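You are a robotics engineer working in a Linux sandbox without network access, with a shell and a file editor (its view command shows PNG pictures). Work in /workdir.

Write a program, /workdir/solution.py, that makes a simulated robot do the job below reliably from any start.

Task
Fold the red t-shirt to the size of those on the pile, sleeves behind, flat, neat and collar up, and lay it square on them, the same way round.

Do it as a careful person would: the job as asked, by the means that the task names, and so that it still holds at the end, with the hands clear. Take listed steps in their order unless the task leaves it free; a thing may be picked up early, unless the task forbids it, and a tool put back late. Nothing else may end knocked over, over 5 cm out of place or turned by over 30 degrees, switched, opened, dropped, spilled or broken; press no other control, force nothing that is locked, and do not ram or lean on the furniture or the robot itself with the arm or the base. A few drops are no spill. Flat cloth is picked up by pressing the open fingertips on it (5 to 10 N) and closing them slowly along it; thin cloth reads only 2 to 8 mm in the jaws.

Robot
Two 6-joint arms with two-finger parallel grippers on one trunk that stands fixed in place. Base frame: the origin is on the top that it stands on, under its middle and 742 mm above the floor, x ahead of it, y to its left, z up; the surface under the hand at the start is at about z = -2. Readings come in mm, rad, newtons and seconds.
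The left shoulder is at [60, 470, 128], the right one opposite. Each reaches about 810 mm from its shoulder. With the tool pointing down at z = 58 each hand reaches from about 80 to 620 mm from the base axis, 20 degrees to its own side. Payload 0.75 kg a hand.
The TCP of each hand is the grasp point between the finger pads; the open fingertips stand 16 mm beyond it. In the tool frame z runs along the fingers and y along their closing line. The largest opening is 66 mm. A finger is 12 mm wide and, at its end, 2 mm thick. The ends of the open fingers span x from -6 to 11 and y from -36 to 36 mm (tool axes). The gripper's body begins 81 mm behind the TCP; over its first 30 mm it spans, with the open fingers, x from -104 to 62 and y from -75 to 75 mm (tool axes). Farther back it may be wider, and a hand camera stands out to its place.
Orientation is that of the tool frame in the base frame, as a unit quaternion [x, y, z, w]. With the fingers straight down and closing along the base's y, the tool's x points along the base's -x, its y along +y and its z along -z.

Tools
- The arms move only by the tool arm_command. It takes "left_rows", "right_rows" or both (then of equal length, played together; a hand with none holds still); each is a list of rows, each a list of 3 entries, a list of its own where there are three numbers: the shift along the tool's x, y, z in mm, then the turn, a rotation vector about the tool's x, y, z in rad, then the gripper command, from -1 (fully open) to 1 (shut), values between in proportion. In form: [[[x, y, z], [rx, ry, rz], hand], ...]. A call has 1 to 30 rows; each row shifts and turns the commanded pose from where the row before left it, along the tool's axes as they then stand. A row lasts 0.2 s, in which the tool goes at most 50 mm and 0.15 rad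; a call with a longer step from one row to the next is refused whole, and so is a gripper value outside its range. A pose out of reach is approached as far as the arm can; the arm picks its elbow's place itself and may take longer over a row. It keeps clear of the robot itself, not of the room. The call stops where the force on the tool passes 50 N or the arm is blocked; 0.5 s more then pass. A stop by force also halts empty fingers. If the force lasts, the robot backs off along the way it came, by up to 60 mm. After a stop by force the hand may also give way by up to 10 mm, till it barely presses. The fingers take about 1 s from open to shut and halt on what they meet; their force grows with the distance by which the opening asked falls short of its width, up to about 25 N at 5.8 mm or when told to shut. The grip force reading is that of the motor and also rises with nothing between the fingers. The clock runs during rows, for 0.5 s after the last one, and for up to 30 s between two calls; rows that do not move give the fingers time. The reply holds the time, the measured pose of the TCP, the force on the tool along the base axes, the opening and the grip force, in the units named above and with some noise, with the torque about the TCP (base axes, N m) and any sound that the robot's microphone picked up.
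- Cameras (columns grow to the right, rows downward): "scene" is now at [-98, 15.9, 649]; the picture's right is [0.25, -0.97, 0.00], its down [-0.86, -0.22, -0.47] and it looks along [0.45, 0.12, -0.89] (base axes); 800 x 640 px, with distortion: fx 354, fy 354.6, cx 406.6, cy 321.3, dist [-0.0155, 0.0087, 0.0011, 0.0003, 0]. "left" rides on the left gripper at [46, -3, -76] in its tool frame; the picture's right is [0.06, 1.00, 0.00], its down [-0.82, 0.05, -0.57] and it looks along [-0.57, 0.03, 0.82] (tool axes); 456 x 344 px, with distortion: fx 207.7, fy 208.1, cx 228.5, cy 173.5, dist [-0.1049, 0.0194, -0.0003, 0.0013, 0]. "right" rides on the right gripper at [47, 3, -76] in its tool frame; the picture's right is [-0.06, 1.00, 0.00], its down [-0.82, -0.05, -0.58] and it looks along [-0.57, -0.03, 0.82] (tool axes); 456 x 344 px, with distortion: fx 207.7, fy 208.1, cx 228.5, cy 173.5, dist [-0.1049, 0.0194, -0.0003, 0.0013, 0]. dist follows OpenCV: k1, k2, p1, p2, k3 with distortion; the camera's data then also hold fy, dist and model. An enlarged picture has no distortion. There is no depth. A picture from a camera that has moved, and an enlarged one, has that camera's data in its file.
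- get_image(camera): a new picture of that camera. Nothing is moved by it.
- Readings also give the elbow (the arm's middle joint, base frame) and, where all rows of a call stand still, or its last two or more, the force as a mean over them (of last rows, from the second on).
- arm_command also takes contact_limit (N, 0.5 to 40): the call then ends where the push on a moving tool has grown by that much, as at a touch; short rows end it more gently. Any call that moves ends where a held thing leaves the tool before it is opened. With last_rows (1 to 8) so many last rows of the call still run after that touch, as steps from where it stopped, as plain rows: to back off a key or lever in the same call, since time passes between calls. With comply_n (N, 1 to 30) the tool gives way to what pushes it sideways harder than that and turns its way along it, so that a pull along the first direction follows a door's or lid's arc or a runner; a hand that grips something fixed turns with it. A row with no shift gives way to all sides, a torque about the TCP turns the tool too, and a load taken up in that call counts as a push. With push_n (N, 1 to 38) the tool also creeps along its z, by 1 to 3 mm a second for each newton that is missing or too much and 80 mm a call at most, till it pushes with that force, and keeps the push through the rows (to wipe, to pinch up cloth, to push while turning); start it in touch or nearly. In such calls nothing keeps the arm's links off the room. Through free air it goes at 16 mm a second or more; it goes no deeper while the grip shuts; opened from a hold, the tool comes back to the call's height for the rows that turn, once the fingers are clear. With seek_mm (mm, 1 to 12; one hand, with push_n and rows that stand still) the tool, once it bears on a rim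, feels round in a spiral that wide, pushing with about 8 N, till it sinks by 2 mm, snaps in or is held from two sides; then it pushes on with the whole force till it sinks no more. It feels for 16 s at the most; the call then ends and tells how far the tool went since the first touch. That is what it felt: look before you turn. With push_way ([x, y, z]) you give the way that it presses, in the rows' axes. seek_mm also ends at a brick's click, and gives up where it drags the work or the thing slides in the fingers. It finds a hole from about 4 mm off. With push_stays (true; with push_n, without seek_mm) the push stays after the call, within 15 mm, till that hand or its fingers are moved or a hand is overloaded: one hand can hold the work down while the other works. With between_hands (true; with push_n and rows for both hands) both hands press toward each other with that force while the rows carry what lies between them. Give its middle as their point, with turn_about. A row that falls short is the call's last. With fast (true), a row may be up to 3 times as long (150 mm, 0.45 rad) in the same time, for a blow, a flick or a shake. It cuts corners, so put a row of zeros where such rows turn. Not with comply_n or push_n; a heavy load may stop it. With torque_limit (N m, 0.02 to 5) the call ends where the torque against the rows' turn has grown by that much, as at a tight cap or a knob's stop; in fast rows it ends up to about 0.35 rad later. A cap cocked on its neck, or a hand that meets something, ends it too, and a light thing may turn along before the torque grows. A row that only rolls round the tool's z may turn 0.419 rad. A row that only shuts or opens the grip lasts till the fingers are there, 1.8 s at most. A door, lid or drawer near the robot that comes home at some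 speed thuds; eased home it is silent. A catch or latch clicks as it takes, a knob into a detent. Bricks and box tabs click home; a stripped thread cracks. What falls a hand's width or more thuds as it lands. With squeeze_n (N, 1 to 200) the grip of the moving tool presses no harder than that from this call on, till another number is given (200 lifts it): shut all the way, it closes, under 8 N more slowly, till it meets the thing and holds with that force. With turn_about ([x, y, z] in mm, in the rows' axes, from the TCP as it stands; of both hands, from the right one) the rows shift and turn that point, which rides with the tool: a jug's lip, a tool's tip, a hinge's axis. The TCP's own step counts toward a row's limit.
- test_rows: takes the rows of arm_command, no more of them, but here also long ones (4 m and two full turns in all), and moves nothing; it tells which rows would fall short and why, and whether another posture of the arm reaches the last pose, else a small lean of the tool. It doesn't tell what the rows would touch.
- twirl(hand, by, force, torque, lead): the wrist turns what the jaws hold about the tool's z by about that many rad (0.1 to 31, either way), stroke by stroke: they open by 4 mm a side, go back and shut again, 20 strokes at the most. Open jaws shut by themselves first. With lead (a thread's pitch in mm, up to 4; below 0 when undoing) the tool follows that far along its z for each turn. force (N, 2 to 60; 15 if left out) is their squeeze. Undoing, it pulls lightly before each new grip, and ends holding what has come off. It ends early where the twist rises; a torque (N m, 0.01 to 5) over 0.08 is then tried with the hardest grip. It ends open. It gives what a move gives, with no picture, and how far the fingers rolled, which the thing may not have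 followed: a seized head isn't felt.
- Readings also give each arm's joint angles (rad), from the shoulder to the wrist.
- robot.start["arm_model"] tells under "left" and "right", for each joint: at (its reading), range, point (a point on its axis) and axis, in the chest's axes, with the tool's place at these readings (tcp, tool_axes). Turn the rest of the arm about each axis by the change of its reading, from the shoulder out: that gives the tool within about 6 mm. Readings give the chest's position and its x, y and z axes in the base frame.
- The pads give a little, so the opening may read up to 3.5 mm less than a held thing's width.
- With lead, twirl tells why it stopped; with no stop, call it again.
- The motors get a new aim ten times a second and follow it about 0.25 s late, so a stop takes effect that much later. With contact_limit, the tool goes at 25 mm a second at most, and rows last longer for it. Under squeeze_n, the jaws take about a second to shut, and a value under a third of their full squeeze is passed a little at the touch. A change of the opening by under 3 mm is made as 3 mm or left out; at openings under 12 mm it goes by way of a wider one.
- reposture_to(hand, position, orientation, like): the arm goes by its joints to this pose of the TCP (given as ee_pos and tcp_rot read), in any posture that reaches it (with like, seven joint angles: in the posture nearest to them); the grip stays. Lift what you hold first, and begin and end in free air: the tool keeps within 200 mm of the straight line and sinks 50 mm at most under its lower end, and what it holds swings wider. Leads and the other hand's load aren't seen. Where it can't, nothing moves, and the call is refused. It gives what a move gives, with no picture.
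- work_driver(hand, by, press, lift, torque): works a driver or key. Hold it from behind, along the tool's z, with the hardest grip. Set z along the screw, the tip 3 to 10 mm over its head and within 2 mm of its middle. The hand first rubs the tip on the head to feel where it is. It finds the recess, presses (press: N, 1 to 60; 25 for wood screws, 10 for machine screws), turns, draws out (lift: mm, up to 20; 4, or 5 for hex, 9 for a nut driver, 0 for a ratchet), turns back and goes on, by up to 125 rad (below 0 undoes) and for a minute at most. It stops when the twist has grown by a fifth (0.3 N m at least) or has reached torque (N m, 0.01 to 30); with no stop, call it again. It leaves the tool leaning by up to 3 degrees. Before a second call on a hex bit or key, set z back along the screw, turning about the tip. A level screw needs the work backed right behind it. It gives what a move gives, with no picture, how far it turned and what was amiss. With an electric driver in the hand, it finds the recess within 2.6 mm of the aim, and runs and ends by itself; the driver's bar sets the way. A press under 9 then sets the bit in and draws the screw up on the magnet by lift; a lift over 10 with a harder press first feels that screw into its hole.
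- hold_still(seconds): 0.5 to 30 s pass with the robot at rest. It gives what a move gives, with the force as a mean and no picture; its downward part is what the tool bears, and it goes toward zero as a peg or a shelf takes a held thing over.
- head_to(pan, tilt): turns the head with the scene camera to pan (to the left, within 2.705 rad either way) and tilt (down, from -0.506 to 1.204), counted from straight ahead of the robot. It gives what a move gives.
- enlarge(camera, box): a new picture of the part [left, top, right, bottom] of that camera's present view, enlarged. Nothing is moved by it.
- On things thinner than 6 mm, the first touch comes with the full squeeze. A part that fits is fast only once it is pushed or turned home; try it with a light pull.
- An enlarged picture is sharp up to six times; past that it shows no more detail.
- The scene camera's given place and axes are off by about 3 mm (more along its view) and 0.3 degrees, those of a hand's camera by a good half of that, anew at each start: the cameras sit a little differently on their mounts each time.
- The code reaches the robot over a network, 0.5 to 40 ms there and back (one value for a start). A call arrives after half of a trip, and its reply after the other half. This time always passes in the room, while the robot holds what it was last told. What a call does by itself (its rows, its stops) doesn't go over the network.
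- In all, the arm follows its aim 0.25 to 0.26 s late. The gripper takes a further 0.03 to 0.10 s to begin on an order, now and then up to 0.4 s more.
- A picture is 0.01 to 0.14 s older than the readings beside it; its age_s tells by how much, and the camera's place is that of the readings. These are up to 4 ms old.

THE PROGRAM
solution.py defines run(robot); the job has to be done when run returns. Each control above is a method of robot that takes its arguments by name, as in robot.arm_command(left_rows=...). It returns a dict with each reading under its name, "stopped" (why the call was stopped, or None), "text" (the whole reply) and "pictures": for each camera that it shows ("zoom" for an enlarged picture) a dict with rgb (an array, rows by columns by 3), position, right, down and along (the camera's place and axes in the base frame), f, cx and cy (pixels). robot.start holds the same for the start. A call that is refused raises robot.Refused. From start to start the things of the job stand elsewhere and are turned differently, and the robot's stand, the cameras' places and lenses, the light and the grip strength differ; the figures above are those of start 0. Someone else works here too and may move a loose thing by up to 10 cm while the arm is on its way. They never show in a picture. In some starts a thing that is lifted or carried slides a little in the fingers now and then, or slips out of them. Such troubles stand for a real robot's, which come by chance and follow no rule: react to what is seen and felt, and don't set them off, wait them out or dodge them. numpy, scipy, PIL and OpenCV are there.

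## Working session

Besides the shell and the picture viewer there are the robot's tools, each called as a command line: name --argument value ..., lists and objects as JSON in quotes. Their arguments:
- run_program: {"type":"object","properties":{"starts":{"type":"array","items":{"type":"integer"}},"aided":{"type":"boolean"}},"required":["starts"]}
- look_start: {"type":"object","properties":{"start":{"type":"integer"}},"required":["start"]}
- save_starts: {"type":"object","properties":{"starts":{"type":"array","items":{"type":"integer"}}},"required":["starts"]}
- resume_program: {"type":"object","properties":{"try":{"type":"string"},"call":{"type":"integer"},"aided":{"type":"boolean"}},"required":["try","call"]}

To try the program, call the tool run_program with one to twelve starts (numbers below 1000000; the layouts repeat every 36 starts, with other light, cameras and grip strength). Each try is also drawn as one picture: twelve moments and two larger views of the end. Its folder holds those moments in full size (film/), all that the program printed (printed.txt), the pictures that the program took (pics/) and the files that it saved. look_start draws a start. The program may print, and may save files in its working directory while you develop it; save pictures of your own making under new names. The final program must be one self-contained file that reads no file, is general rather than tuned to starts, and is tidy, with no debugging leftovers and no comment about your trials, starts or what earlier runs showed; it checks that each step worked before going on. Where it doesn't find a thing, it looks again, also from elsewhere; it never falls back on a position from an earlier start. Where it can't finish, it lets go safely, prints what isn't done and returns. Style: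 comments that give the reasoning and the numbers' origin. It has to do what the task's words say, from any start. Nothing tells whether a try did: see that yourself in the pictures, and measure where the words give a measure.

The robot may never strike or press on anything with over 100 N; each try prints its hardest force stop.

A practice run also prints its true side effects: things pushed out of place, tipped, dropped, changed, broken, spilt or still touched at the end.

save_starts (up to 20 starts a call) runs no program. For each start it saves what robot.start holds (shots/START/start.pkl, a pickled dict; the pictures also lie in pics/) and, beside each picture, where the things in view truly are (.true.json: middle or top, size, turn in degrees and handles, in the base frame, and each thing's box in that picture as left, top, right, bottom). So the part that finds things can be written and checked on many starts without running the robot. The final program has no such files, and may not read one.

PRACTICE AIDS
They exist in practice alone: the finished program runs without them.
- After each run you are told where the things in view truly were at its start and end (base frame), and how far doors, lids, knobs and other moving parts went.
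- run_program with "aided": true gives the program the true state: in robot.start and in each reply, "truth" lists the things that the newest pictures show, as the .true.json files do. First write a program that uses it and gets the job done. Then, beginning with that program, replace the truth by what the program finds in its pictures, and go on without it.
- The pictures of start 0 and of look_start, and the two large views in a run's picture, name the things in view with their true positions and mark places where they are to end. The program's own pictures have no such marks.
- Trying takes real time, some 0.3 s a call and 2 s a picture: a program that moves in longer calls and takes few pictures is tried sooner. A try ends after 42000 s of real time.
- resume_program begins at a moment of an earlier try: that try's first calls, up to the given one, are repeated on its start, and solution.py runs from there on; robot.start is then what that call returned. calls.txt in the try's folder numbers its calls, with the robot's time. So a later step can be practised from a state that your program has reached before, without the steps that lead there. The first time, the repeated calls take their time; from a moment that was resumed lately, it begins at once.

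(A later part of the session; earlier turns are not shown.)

```bash
cd /workdir; ls -R runs/003_start0 | head -50; cat runs/003_start0/calls.txt; head -c 5000 runs/003_start0/printed.txt
```

```text
runs/003_start0:
calls.txt
film
film.png
pics
printed.txt
solution.py

runs/003_start0/film:
00_0s.png
01_0s.png
02_5s.png
03_5s.png
04_5s.png
05_5s.png
06_6s.png
07_6s.png
08_6s.png
09_6s.png
10_6s.png
11_6s.png

runs/003_start0/pics:
000_left.json
000_left.png
000_right.json
000_right.png
000_scene.json
000_scene.png
001_zoom.json
001_zoom.png
002_zoom.json
002_zoom.png
011_scene.json
011_scene.png
1 0.0 s enlarge
2 0.1 s enlarge
3 1.6 s arm_command
4 2.3 s arm_command
5 3.0 s arm_command
6 3.7 s arm_command
7 5.2 s arm_command
8 5.2 s test_rows
9 6.4 s head_to
10 6.4 s get_image
/workdir/runs/003_start0 ['.link', 'solution.py', 'printed.txt', 'pics'] ['Refused', 'start']
0.719048023223877 {'position': array([-98. ,  15.9, 649. ]), 'right': array([ 0.2479, -0.9688,  0.    ]), 'down': array([-0.8575, -0.2195, -0.4653]), 'along': array([ 0.4508,  0.1154, -0.8851]), 'f': 1615.4, 'cx': 407.3, 'cy': 600.4, 'age_s': 0.113} (640, 800, 3) dict_keys(['stopped', 'text', '4.56 times; it has an f, cx and cy of its own', 'truth', 'pictures'])
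4.56 times; it has an f, cx and cy of its own
1.3016562461853027
2.5188238620758057
time: 1.6
left_ee_pos: [363.6, 364.4, 276.8]
left_tcp_rot: [0.001, 1.0, 0.002, -0.004]
left_contact_force: [-3.6, 1.0, -3.3]
left_torque: [-0.09, -0.11, 0.02]
left_opening: 65.9
left_grip_force: 0.0
left_joint angles: [0.335, -0.11, 0.0, 1.534, 0.0, 1.728, 0.332]
left_elbow: [85.1, 461.1, 433.0]
right_ee_pos: [350.7, -43.0, 223.5]
right_tcp_rot: [-0.002, 1.0, -0.008, -0.006]
right_contact_force: [3.1, 5.1, 3.0]
right_torque: [-0.05, 0.03, 0.0]
right_opening: 65.9
right_grip_force: 0.0
right_joint angles: [0.972, 0.703, 0.0, 0.51, 0.002, 1.948, 0.969]
right_elbow: [194.9, -271.9, 318.1]
left joints allow a turn about the tool's z of: [3.316, -2.618]
chest position: [-0.0, -0.1, 127.8]
chest axes: [[1.0, 0.0, 0.0], [0.0, 1.0, 0.0], [0.0, 0.0, 1.0]]
head pan, tilt: [0.251, 1.087] dict_keys([])
3.0557119846343994 2.3 [363.6, 364.4, 276.9] [0.001, 1.0, 0.002, -0.004]
3.611935615539551 3.0 [363.6, 364.4, 277.0] [0.001, 1.0, 0.002, -0.004]
4.156867027282715 3.7 [363.6, 364.4, 277.0] [0.001, 1.0, 0.002, -0.004]
5.372995615005493 5.2 [364.7, 363.9, 226.2] [0.002, 1.0, 0.003, -0.009]
5.821608304977417 {'stopped': None, 'text': 'left hand would fall short: row 1 (row 1: the arm is stretched; short by 292.0 mm and 0.0 rad; no clear posture reaches the last pose from here)', 'left hand would fall short': 'row 1 (row 1: the arm is stretched; short by 292.0 mm and 0.0 rad; no clear posture reaches the last pose from here)', 'truth': [{'name': 'red t-shirt', 'centre': [378.0, 158.0, 24.0], 'corners': [[263.0, 152.0, 6.0], [383.0, 41.0, 3.0], [473.0, 127.0, 29.0], [428.0, 283.0, 5.0]], 'top_z': 71.0, 'own_corners': [[377.0, 177.0, -1.0], [336.0, 125.0, -1.0], [310.0, 92.0, 3.0], [423.0, 246.0, -1.0]], 'lies_open':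 0.24, 'neck': [270.0, 118.0, -1.0]}, {'name': 'folded green t-shirt', 'centre': [299.0, -169.0, 28.0], 'corners': [[173.0, -126.0, 28.0], [203.0, -263.0, 28.0], [406.0, -241.0, 34.0], [366.0, -60.0, 35.0]], 'top_z': 38.0}, {'name': 'folded blue t-shirt', 'centre': [304.0, -161.0, 8.0], 'corners': [[180.0, -113.0, 11.0], [204.0, -251.0, 10.0], [406.0, -239.0, 14.0], [375.0, -56.0, 15.0]], 'top_z': 18.0}, {'name': 'blue washing tub', 'centre': [559.0, 587.0, 33.0], 'size': [270.0, 220.0, 70.0], 'yaw': -7.0, 'tilt': 0, 'foot_top_z': [-2.0, 68.0]}], 'pictures': {}}
6.690384149551392 time: 6.4
left_ee_pos: [364.7, 363.9, 226.0]
left_tcp_rot: [0.002, 1.0, 0.003, -0.009]
left_contact_force: [0.6, 0.4, -0.4]
left_torque: [-0.04, -0.09, 0.04]
left_opening: 65.9
left_grip_force: 0.0
left_joint angles: [0.337, -0.11, 0.0, 1.703, -0.002, 1.566, 0.332]
left_elbow: [85.1, 461.1, 433.0]
right_ee_pos: [350.7, -43.0, 223.5]
right_tcp_rot: [-0.002, 1.0, -0.008, -0.006]
right_contact_force: [3.1, 5.9, 2.7]
right_torque: [-0.09, 0.03, 0.01]
right_opening: 65.9
right_grip_force: 0.0
right_joint angles: [0.972, 0.703, 0.0, 0.51, 0.002, 1.948, 0.969]
right_elbow: [194.9, -271.9, 318.1]
chest position: [-0.0, -0.1, 127.8]
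chest axes: [[1.0, 0.0, 0.0], [0.0, 1.0, 0.0], [0.0, 0.0, 1.0]]
head pan, tilt: [0.101, 0.899] dict_keys([])
7.5453712940216064 taken {'position': array([-84.9,   7.6, 662.1]), 'right': array([ 0.1009, -0.9949,  0.    ]), 'down': array([-0.779 , -0.079 , -0.6221]), 'along': array([ 0.6189,  0.0628, -0.783 ]), 'f': 354.0, 'cx': 406.6, 'cy': 321.3, 'fy': 354.6, 'dist': array([-0.0155,  0.0087,  0.0011,  0.0003,  0.    ]), 'model': 'radial', 'age_s': 0.088}
```

View /workdir/runs/003_start0/pics/001_zoom.png

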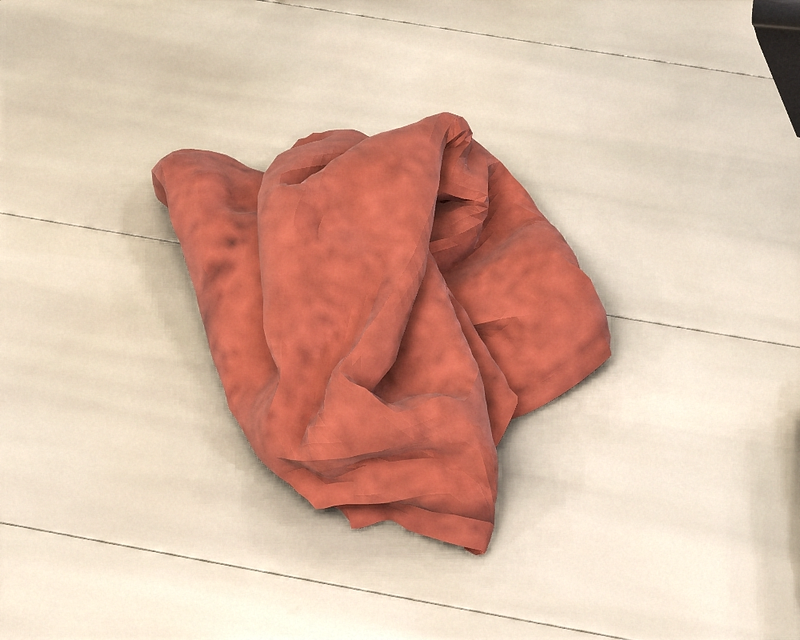

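View /workdir/runs/003_start0/pics/002_zoom.png

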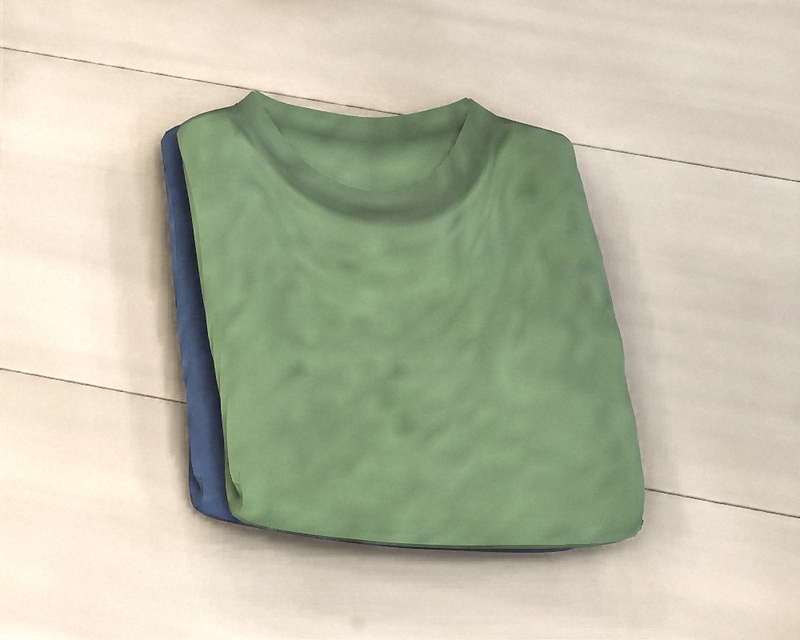

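View /workdir/runs/003_start0/film.png

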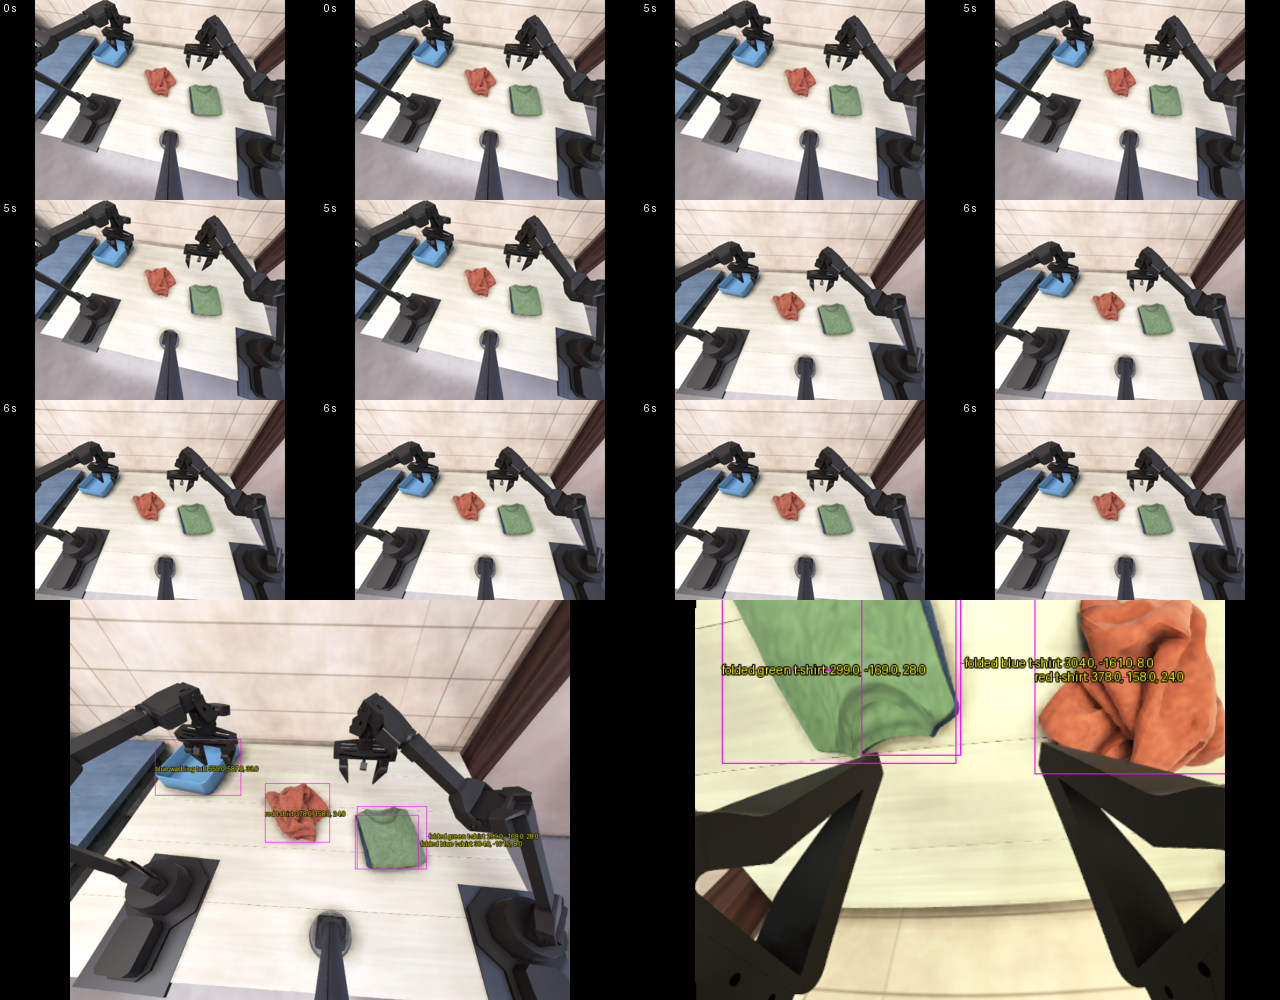

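```bash
mkdir -p /workdir/dev; cd /workdir; cat > dev/lib.py <<'E'
import numpy as np, time, cv2, pickle, json
from scipy.spatial.transform import Rotation as Rot, Slerp
from PIL import Image
np.set_printoptions(precision=1, suppress=True, linewidth=200)
A=lambda *a: np.array(a[0] if len(a)==1 else a, float)
SH={'left':A(60,470,128),'right':A(60,-470,128)}
DOWN=np.diag([-1.,1.,-1.])
def Rz(a): return Rot.from_rotvec([0,0,a]).as_matrix()
def unit(v): v=np.asarray(v,float); return v/max(np.linalg.norm(v),1e-9)
def ori(yaw=0., tilt=0., toward=0.):
    """yaw: heading of tool -x ; tilt: fingers lean toward heading `toward`"""
    ax=A(np.sin(toward),-np.cos(toward),0)
    return Rot.from_rotvec(ax*tilt).as_matrix()@Rz(yaw)@DOWN
def heading(h,p): d=np.asarray(p)[:2]-SH[h][:2]; return np.arctan2(d[1],d[0])
def need_tilt(h,p,lim=585.):
    d=np.hypot(*(np.asarray(p)[:2]-SH[h][:2]))
    for t in np.radians(np.arange(0,121,1.)):
        if np.hypot(d-200*np.sin(t),p[2]+200*np.cos(t)-128)<=lim: return t
    return None
def auto(h,p,yaw=None,mint=0.):
    hd=heading(h,p); t=need_tilt(h,p)
    if t is None: print('UNREACHABLE',h,p); t=np.radians(70)
    return ori(hd if yaw is None else yaw,max(t,mint),hd)
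def project(pic,P):
    P=np.atleast_2d(P)-pic['position']; x=P@pic['right']; y=P@pic['down']; z=P@pic['along']
    x,y=x/z,y/z
    if 'dist' in pic:
        k1,k2,p1,p2,k3=pic['dist']; r2=x*x+y*y; s=1+k1*r2+k2*r2**2+k3*r2**3
        x,y=x*s+2*p1*x*y+p2*(r2+2*x*x), y*s+p1*(r2+2*y*y)+2*p2*x*y
    return np.c_[pic['f']*x+pic['cx'],pic.get('fy',pic['f'])*y+pic['cy']]
def rays(pic,uv):
    uv=np.atleast_2d(np.asarray(uv,float))
    K=A([[pic['f'],0,pic['cx']],[0,pic.get('fy',pic['f']),pic['cy']],[0,0,1]])
    n=cv2.undistortPoints(uv[:,None],K,np.asarray(pic.get('dist',np.zeros(5)),float))[:,0]
    return n[:,:1]*pic['right']+n[:,1:]*pic['down']+pic['along']
def on_plane(pic,uv,z):
    d=rays(pic,uv); return pic['position']+d*((z-pic['position'][2])/d[:,2:])
def topview(pic,x0=0,x1=750,y0=-450,y1=550,z=0.,s=1.):
    xs=np.arange(x1,x0,-s); ys=np.arange(y1,y0,-s)
    X,Y=np.meshgrid(xs,ys,indexing='ij')
    uv=project(pic,np.c_[X.ravel(),Y.ravel(),np.full(X.size,z)]).astype(np.float32).reshape(*X.shape,2)
    return cv2.remap(pic['rgb'],uv[...,0],uv[...,1],cv2.INTER_LINEAR)
class Bot:
    def __init__(s,robot):
        s.rb=robot; s.r=dict(robot.start); s.t0=time.time(); s.n=0
        if 'left_ee_pos' not in s.r: s.upd(robot.hold_still(seconds=0.5))
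        s.g={h:(1. if s.r[h+'_opening']<12 else 1-2*s.r[h+'_opening']/66) for h in SH}
        s.g={h:float(np.clip(v,-1,1)) for h,v in s.g.items()}
        s.scene=None
    def upd(s,r):
        s.r.update(r); return r
    def pos(s,h): return A(s.r[h+'_ee_pos'])
    def rot(s,h): return Rot.from_quat(s.r[h+'_tcp_rot']).as_matrix()
    def say(s,tag=''):
        print(f"[{time.time()-s.t0:5.0f} {s.r['time']:5.1f}] {tag}",*[f"| {h[0]} {s.pos(h)} F{A(s.r[h+'_contact_force'])} o{s.r[h+'_opening']} g{s.r[h+'_grip_force']}" for h in SH], s.r.get('stopped') or '',flush=True)
    def truth(s):
        for t in s.r.get('truth',[]):
            if t['name']=='red t-shirt':
                print('   T',{k:(np.array(v).astype(int).tolist() if k!='lies_open' else v) for k,v in t.items() if k not in('name','box','corners')},flush=True); return t
    def path(s,way,step=45.,turn=0.14,**kw):
        """way: {hand:[(p,R,g),...]} equal number of legs"""
        hs=list(way); cur={h:(s.pos(h),s.rot(h)) for h in hs}; rows={h:[] for h in hs}
        for i in range(len(way[hs[0]])):
            n=1; tg={}
            for h in hs:
                w=way[h][i]; p=cur[h][0] if w[0] is None else A(w[0]); R=cur[h][1] if len(w)<2 or w[1] is None else w[1]
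                g=s.g[h] if len(w)<3 or w[2] is None else w[2]
                rv=Rot.from_matrix(cur[h][1].T@R).as_rotvec(); tg[h]=(p,R,g,rv)
                st=step[i] if np.ndim(step) else step
                n=max(n,int(np.ceil(np.linalg.norm(p-cur[h][0])/st-1e-6)),int(np.ceil(np.linalg.norm(rv)/turn)))
            for h in hs:
                p,R,g,rv=tg[h]; d=(p-cur[h][0])/n; Rc=cur[h][1]; dR=Rot.from_rotvec(rv/n).as_matrix()
                for k in range(n):
                    rows[h].append([(Rc.T@d).tolist(),(rv/n).tolist(),float(s.g[h]+(g-s.g[h])*(k+1)/n)]); Rc=Rc@dR
                cur[h]=(p,R); s.g[h]=g
        N=len(rows[hs[0]])
        for a in range(0,N,30):
            r=s.upd(s.rb.arm_command(**{h+'_rows':rows[h][a:a+30] for h in hs},**kw))
            ex=[l for l in r['text'].split('\n') if not any(l.startswith(x) for x in('time','left_','right_','chest','head','left joints','right joints'))]
            if ex: print('   >>',ex)
            if r['stopped']: break
        return r
    def go(s,h,p,R=None,g=None,**kw): return s.path({h:[(p,R,g)]},**kw)
    def still(s,gs,**kw):
        """gs {hand:[g,...]}"""
        r=s.upd(s.rb.arm_command(**{h+'_rows':[[[0,0,0],[0,0,0],float(g)] for g in v] for h,v in gs.items()},**kw))
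        for h,v in gs.items(): s.g[h]=float(v[-1])
        ex=[l for l in r['text'].split('\n') if not any(l.startswith(x) for x in('time','left_','right_','chest','head','left joints','right joints'))]
        if ex: print('   >>',ex)
        return r
    def pic(s,cam='scene'):
        r=s.rb.get_image(camera=cam); s.r['truth']=r.get('truth',[]); p=r['pictures'][cam]
        if cam=='scene': s.scene=p
        return p
    def zoom(s,box,cam='scene'):
        r=s.rb.enlarge(camera=cam,box=[int(b) for b in box]); s.r['truth']=r.get('truth',[]); return r['pictures']['zoom']
    def zoom_at(s,P,pad=10):
        uv=project(s.scene or s.pic(),P); b=np.r_[uv.min(0)-pad,uv.max(0)+pad]; b=np.clip(b,0,[800,640,800,640])
        return s.zoom(b)
    def head(s,pan,tilt): s.upd(s.rb.head_to(pan=pan,tilt=tilt)); s.scene=None
    def save(s,name,rgb): Image.fromarray(rgb).save(name+'.png')
def gopen(mm): return 1-2*mm/66.
E
cat > solution.py <<'E'
import sys; sys.path.insert(0,'/workdir/dev')
from lib import *
def run(robot):
    b=Bot(robot); b.say('start')
    b.head(0.15,0.9)
    p=A(280,135,60)
    b.path({'left':[((280,135,150),ori(0)),(p,None,gopen(50))],'right':[((250,-350,250),ori(0)),(None,)]}); b.say('above')
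    b.pic('left'); b.zoom_at([p+[-80,-80,-60],p+[80,80,60]])
    b.go('left',(280,135,0),step=5,contact_limit=6); b.say('touch')
    b.pic('left'); b.zoom_at([p+[-80,-80,-60],p+[80,80,60]])
    b.still({'left':np.r_[np.linspace(gopen(50),1,8),1,1]},push_n=7); b.say('closed')
    b.pic('left'); b.zoom_at([p+[-80,-80,-60],p+[80,80,60]])
    b.go('left',(300,135,200)); b.say('lift'); b.pic(); b.truth()
    p=A(330,120,520); b.go('left',p,auto('left',p)); b.say('lift'); b.head(0.25,0.65); b.pic(); b.truth()
    b.zoom_at([p+[0,-200,-520],p+[0,200,30]])
E
```

```text
(no output)
```

run_program --starts '[0]' --aided true

```text
start 0: the program ran to its end; ended at 20 s after 17 calls; force stops 0; side effects: yd tee is still touched; picture: runs/004_start0/film.png
truly, at the start (base frame, mm): red t-shirt middle [378.0, 158.0, 24.0], its own corners (two of the hem, then the upper outer ends) [[377.0, 177.0, -1.0], [336.0, 125.0, -1.0], [310.0, 92.0, 3.0], [423.0, 246.0, -1.0]], the middle of its top edge [270.0, 118.0, -1.0], 24% lying open; folded green t-shirt middle [299.0, -169.0, 28.0]; folded blue t-shirt middle [304.0, -161.0, 8.0]; blue washing tub middle [559.0, 587.0, 33.0], turned -7.0 degrees
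truly, at the end (base frame, mm): red t-shirt middle [360.0, 106.0, 398.0], its own corners (two of the hem, then the upper outer ends) [[411.0, 124.0, 216.0], [361.0, 113.0, 216.0], [307.0, 80.0, 352.0], [344.0, 148.0, 345.0]], the middle of its top edge [334.0, 124.0, 501.0], 12% lying open; folded green t-shirt middle [299.0, -169.0, 28.0]; folded blue t-shirt middle [304.0, -161.0, 8.0]
[    0   0.0] start | l [364.6 363.6 227.6] F[-0.1  0.5  0.9] o65.9 g0.1 | r [350.4 -43.8 224.6] F[-0.1  0.8  0.2] o65.9 g0.0 
[    4   3.7] above | l [280.5 134.9  62.8] F[0.9 0.1 1.8] o49.7 g0.0 | r [ 248.1 -351.2  250.4] F[3.2 2.6 2.3] o65.9 g0.1 
   >> ["stopped in row 12 (left hand): the force on the tool changed by as much as was asked; the commanded pose now lies on the row's line, as far along as the tool got"]
[   29   6.6] touch | l [282.8 132.2  18.6] F[ 1.3 -0.8  3.9] o49.7 g0.0 | r [ 248.1 -351.3  250.3] F[-0.3 -0.4 -0.9] o65.9 g0.1 stopped in row 12 (left hand): the force on the tool changed by as much as was asked; the commanded pose now lies on the row's line, as far along as the tool got
[  133  14.6] closed | l [285.6 131.7  18.3] F[1.1 0.1 9.6] o6.5 g10.8 | r [ 248.1 -351.3  250.3] F[ 0.5  0.2 -0.6] o65.9 g0.0 
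[  151  16.1] lift | l [297.6 132.7 183.1] F[ 0.5 -1.3 -3.4] o4.6 g25.5 | r [ 248.1 -351.3  250.3] F[-1.  -0.5 -0.9] o65.9 g0.0 
   T {'centre': [358, 141, 66], 'top_z': 195, 'own_corners': [[363, 167, -1], [334, 102, -1], [316, 54, 7], [348, 214, 2]], 'lies_open': 0.19, 'neck': [284, 131, 159]}
[  174  18.9] lift | l [327.8 131.6 531.4] F[-2.7  4.6 -8.3] o4.3 g25.4 | r [ 248.1 -351.3  250.3] F[-0.5 -0.1 -0.2] o65.9 g0.0 
   T {'centre': [360, 106, 398], 'top_z': 548, 'own_corners': [[411, 124, 216], [361, 113, 216], [307, 80, 352], [344, 147, 345]], 'lies_open': 0.12, 'neck': [334, 124, 501]}
```

```bash
cd /workdir; ls runs/004_start0/pics | grep png; cat > dev/mont.py <<'E'
import sys,glob,os
from PIL import Image, ImageDraw
def mont(files,out,cols=3,w=600):
    ims=[Image.open(f).convert('RGB') for f in files]
    h=max(int(w*i.height/i.width) for i in ims); h=min(h,int(w*1.0))
    rows=(len(ims)+cols-1)//cols
    W=Image.new('RGB',(cols*w,rows*h))
    for k,(f,i) in enumerate(zip(files,ims)):
        s=min(w/i.width,h/i.height); i=i.resize((int(i.width*s),int(i.height*s)),Image.LANCZOS)
        ImageDraw.Draw(i).text((3,3),'/'.join(f.split('/')[-3:]).replace('pics/','').replace('runs/','')[:-4],fill=(255,255,0),stroke_width=1,stroke_fill=(0,0,0))
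        W.paste(i,((k%cols)*w,(k//cols)*h))
    W.save(out)
if __name__=='__main__':
    cols,w=int(sys.argv[1]),int(sys.argv[2])
    fs=[f for f in sys.argv[3:] if '/000_' not in f]
    mont(fs,'/workdir/v/m.png',cols,w); print(len(fs))
E
python3 dev/mont.py 3 560 runs/004_start0/pics/*.png
```

```text
000_left.png
000_right.png
000_scene.png
003_left.png
004_scene.png
005_zoom.png
007_left.png
008_zoom.png
011_left.png
012_zoom.png
014_scene.png
017_scene.png
018_zoom.png
10
```

View /workdir/v/m.png

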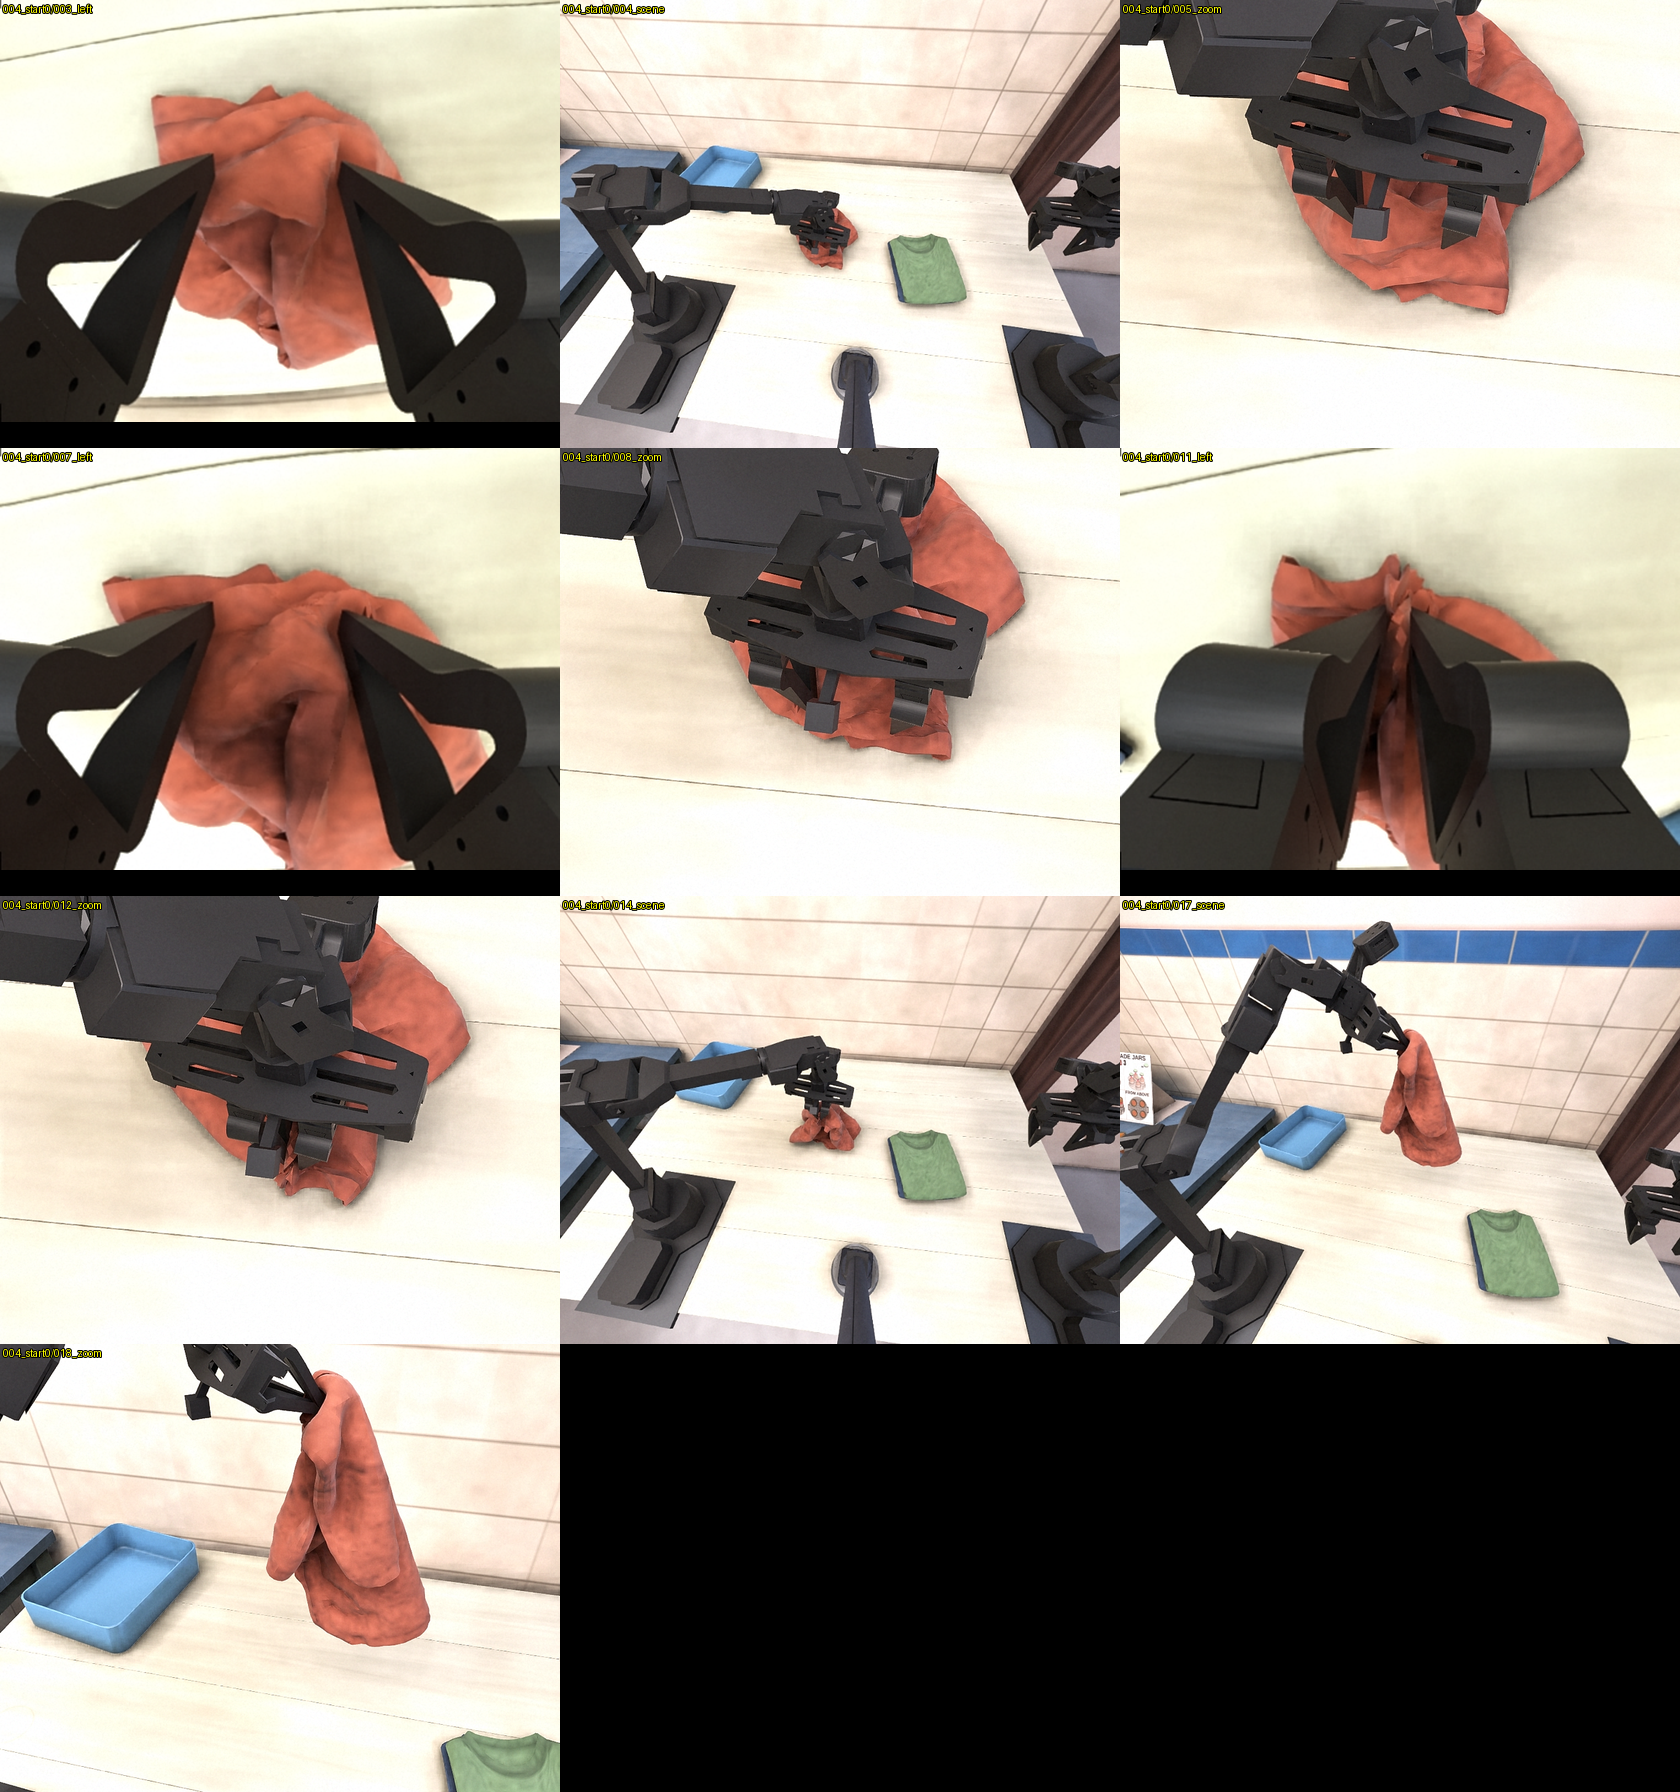

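```bash
cd /workdir; cat runs/004_start0/calls.txt | tail -4; cat >> dev/lib.py <<'E'
def table_shot(b,name,x0=50,x1=680,y0=-200,y1=450):
    z=b.zoom_at([[x,y,0] for x in(x0,x1) for y in(y0,y1)],0)
    tv=topview(z,x0,x1,y0,y1,s=0.8).copy()
    t=b.truth()
    pickle.dump((z,t),open(name+'.pkl','wb'))
    for x in range(100,x1,100): cv2.putText(tv,str(x),(0,int((x1-x)/.8)),0,.4,(0,0,255)); cv2.line(tv,(0,int((x1-x)/.8)),(12,int((x1-x)/.8)),(0,0,255))
    for y in range(-400,y1,100): cv2.putText(tv,str(y),(int((y1-y)/.8),20),0,.4,(0,0,255)); cv2.line(tv,(int((y1-y)/.8),0),(int((y1-y)/.8),12),(0,0,255))
    if t:
        for i,c in enumerate(t['own_corners']+[t['neck']]): 
            q=(int((y1-c[1])/.8),int((x1-c[0])/.8)); cv2.circle(tv,q,3,(0,0,255),-1); cv2.putText(tv,str(i),q,0,.5,(0,0,255))
    b.save(name,tv); return z,t
E
cat > solution.py <<'E'
import sys; sys.path.insert(0,'/workdir/dev')
from lib import *
def run(robot):
    b=Bot(robot); b.say('start')
    p1=A(320,0,380); p2=A(330,330,40)
    b.path({'left':[(p1,auto('left',p1)),(p2,auto('left',p2))]}); b.say('laid')
    b.path({'left':[(None,None,-1),(None,),(p2+[0,30,100],),((250,480,300),)]}); b.say('off')
    b.head(0.25,0.95)
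    table_shot(b,'t1')
E
```

```text
14 18.9 s arm_command
15 20.0 s head_to
16 20.0 s get_image
17 20.0 s enlarge
```

resume_program --try "004_start0" --call 17 --aided true

```text
start 0: the program ran to its end; ended at 28 s after 5 calls; force stops 0; side effects: none; picture: runs/005_start0/film.png
truly, at the start (base frame, mm): red t-shirt middle [378.0, 158.0, 24.0], its own corners (two of the hem, then the upper outer ends) [[377.0, 177.0, -1.0], [336.0, 125.0, -1.0], [310.0, 92.0, 3.0], [423.0, 246.0, -1.0]], the middle of its top edge [270.0, 118.0, -1.0], 24% lying open; folded green t-shirt middle [299.0, -169.0, 28.0]; folded blue t-shirt middle [304.0, -161.0, 8.0]; blue washing tub middle [559.0, 587.0, 33.0], turned -7.0 degrees
truly, at the end (base frame, mm): red t-shirt middle [361.0, 177.0, 19.0], its own corners (two of the hem, then the upper outer ends) [[405.0, 33.0, 0.0], [344.0, -15.0, 6.0], [292.0, 129.0, 0.0], [311.0, 162.0, 15.0]], the middle of its top edge [306.0, 324.0, 7.0], 32% lying open; folded green t-shirt middle [299.0, -169.0, 28.0]; folded blue t-shirt middle [304.0, -161.0, 8.0]; blue washing tub middle [559.0, 587.0, 33.0], turned -7.0 degrees
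[    0  20.0] start | l [328.  131.4 531.5] F[-2.1  3.3 -7.7] o4.3 g24.9 | r [ 248.1 -351.2  250.4] F[-0.1  0.8  0.2] o65.9 g0.0 
[   35  23.8] laid | l [335.3 324.3  45.5] F[ 1.2 -0.5  2.4] o4.1 g24.9 | r [ 248.1 -351.2  250.4] F[-0.7  0.4 -0.4] o65.9 g0.2 
[   55  27.1] off | l [252.1 481.2 292.7] F[ 0.7  0.4 -2.4] o65.6 g0.0 | r [ 248.1 -351.2  250.4] F[-0.3 -0.4 -0.9] o65.9 g0.1 
   T {'centre': [361, 177, 19], 'top_z': 67, 'own_corners': [[405, 33, 0], [344, -15, 6], [292, 129, 0], [311, 162, 15]], 'lies_open': 0.32, 'neck': [306, 324, 7]}
```

```bash
cd /workdir; ls runs/005_start0/pics; python3 dev/mont.py 2 700 runs/005_start0/t1.png runs/005_start0/pics/*zoom.png
```

```text
021_zoom.json
021_zoom.png
026_scene.json
026_scene.png
027_zoom.json
027_zoom.png
3
```

View /workdir/v/m.png

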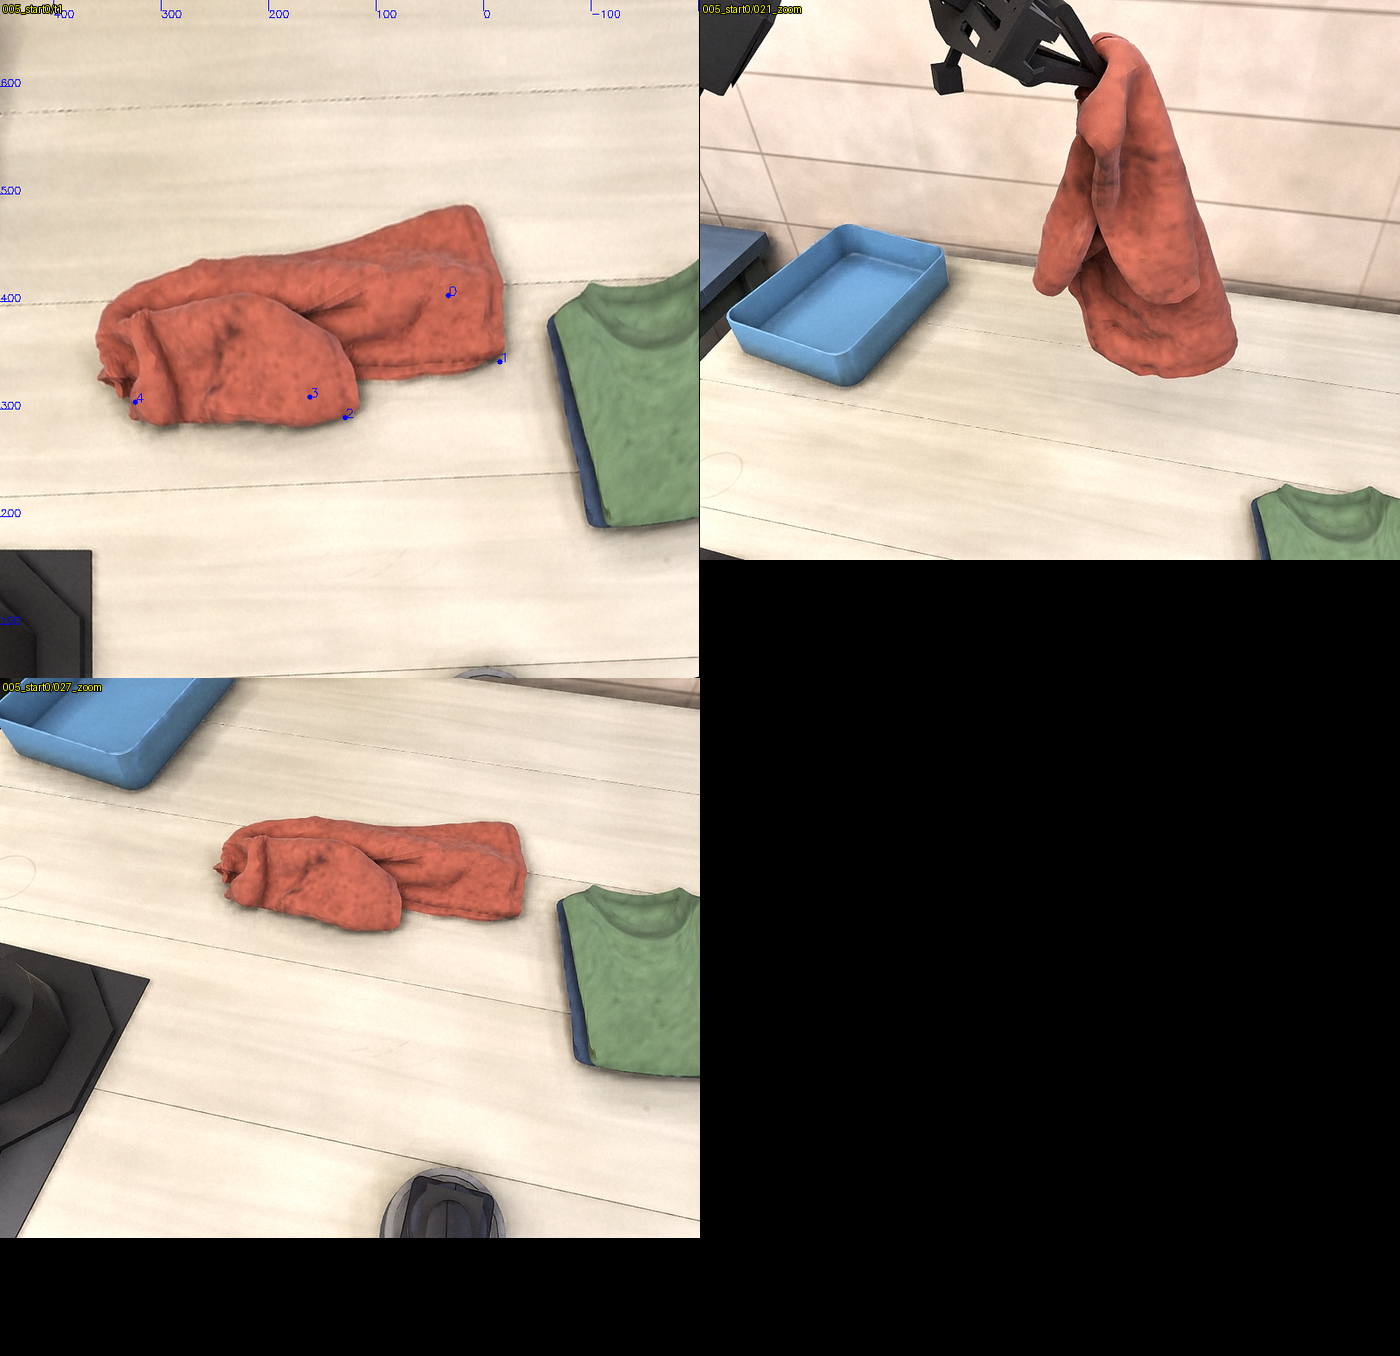

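```bash
cd /workdir; cat > solution.py <<'E'
import sys; sys.path.insert(0,'/workdir/dev')
from lib import *
def run(robot):
    b=Bot(robot); print('t0',time.time())
    b.head(0.15,0.95); b.pic(); t=b.truth(); zt=t['own_corners'][0][2]-1
    T=b.r['truth']; obst=[A(x['centre'])[:2] for x in T]
    b.path({'left':[((250,450,250),ori(0),1)],'right':[((250,-450,250),ori(0),1)]})
    out=[]
    for h,sg in(('left',1),('right',-1)):
        cands=[A(x,y) for x in(130,250,400,520) for y in(-150,-60,50,150,280)]
        cands=[c for c in cands if min(np.linalg.norm(c-o) for o in obst)>190 and np.hypot(*c)>170 and need_tilt(h,[*c,0]) is not None and need_tilt(h,[*c,0])<.6]
        for c in cands[:6]:
            p=A(*c,zt+45); R=auto(h,p); up=A(*c,200)
            q=b.pos(h); b.path({h:[((q[0],q[1],200),),(up,auto(h,up)),(p,R)]})
            e0=b.pos(h)-p
            b.go(h,p-[0,0,50],step=5,contact_limit=6)
            tip=lambda: b.pos(h)+b.rot(h)[:,2]*16
            L=[(round(tip()[2]-zt,1),b.r[h+'_contact_force'][2])]
            out.append((h,tip(),b.rot(h),b.zoom_at([tip()+[-40,-40,0],tip()+[40,40,30]],0),zt))
            for k in range(3):
                b.go(h,b.pos(h)-[0,0,3]); L.append((round(float(tip()[2]-zt),1),b.r[h+'_contact_force'][2]))
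            print(h,c,'tilt',round(np.degrees(need_tilt(h,p))),'err',e0,np.array(L).ravel(),flush=True)
            b.go(h,up,auto(h,up))
        b.go(h,(250,450*sg,250),ori(0))
    pickle.dump(out,open('touch.pkl','wb')); print('t1',time.time())
E
```

```text
(no output)
```

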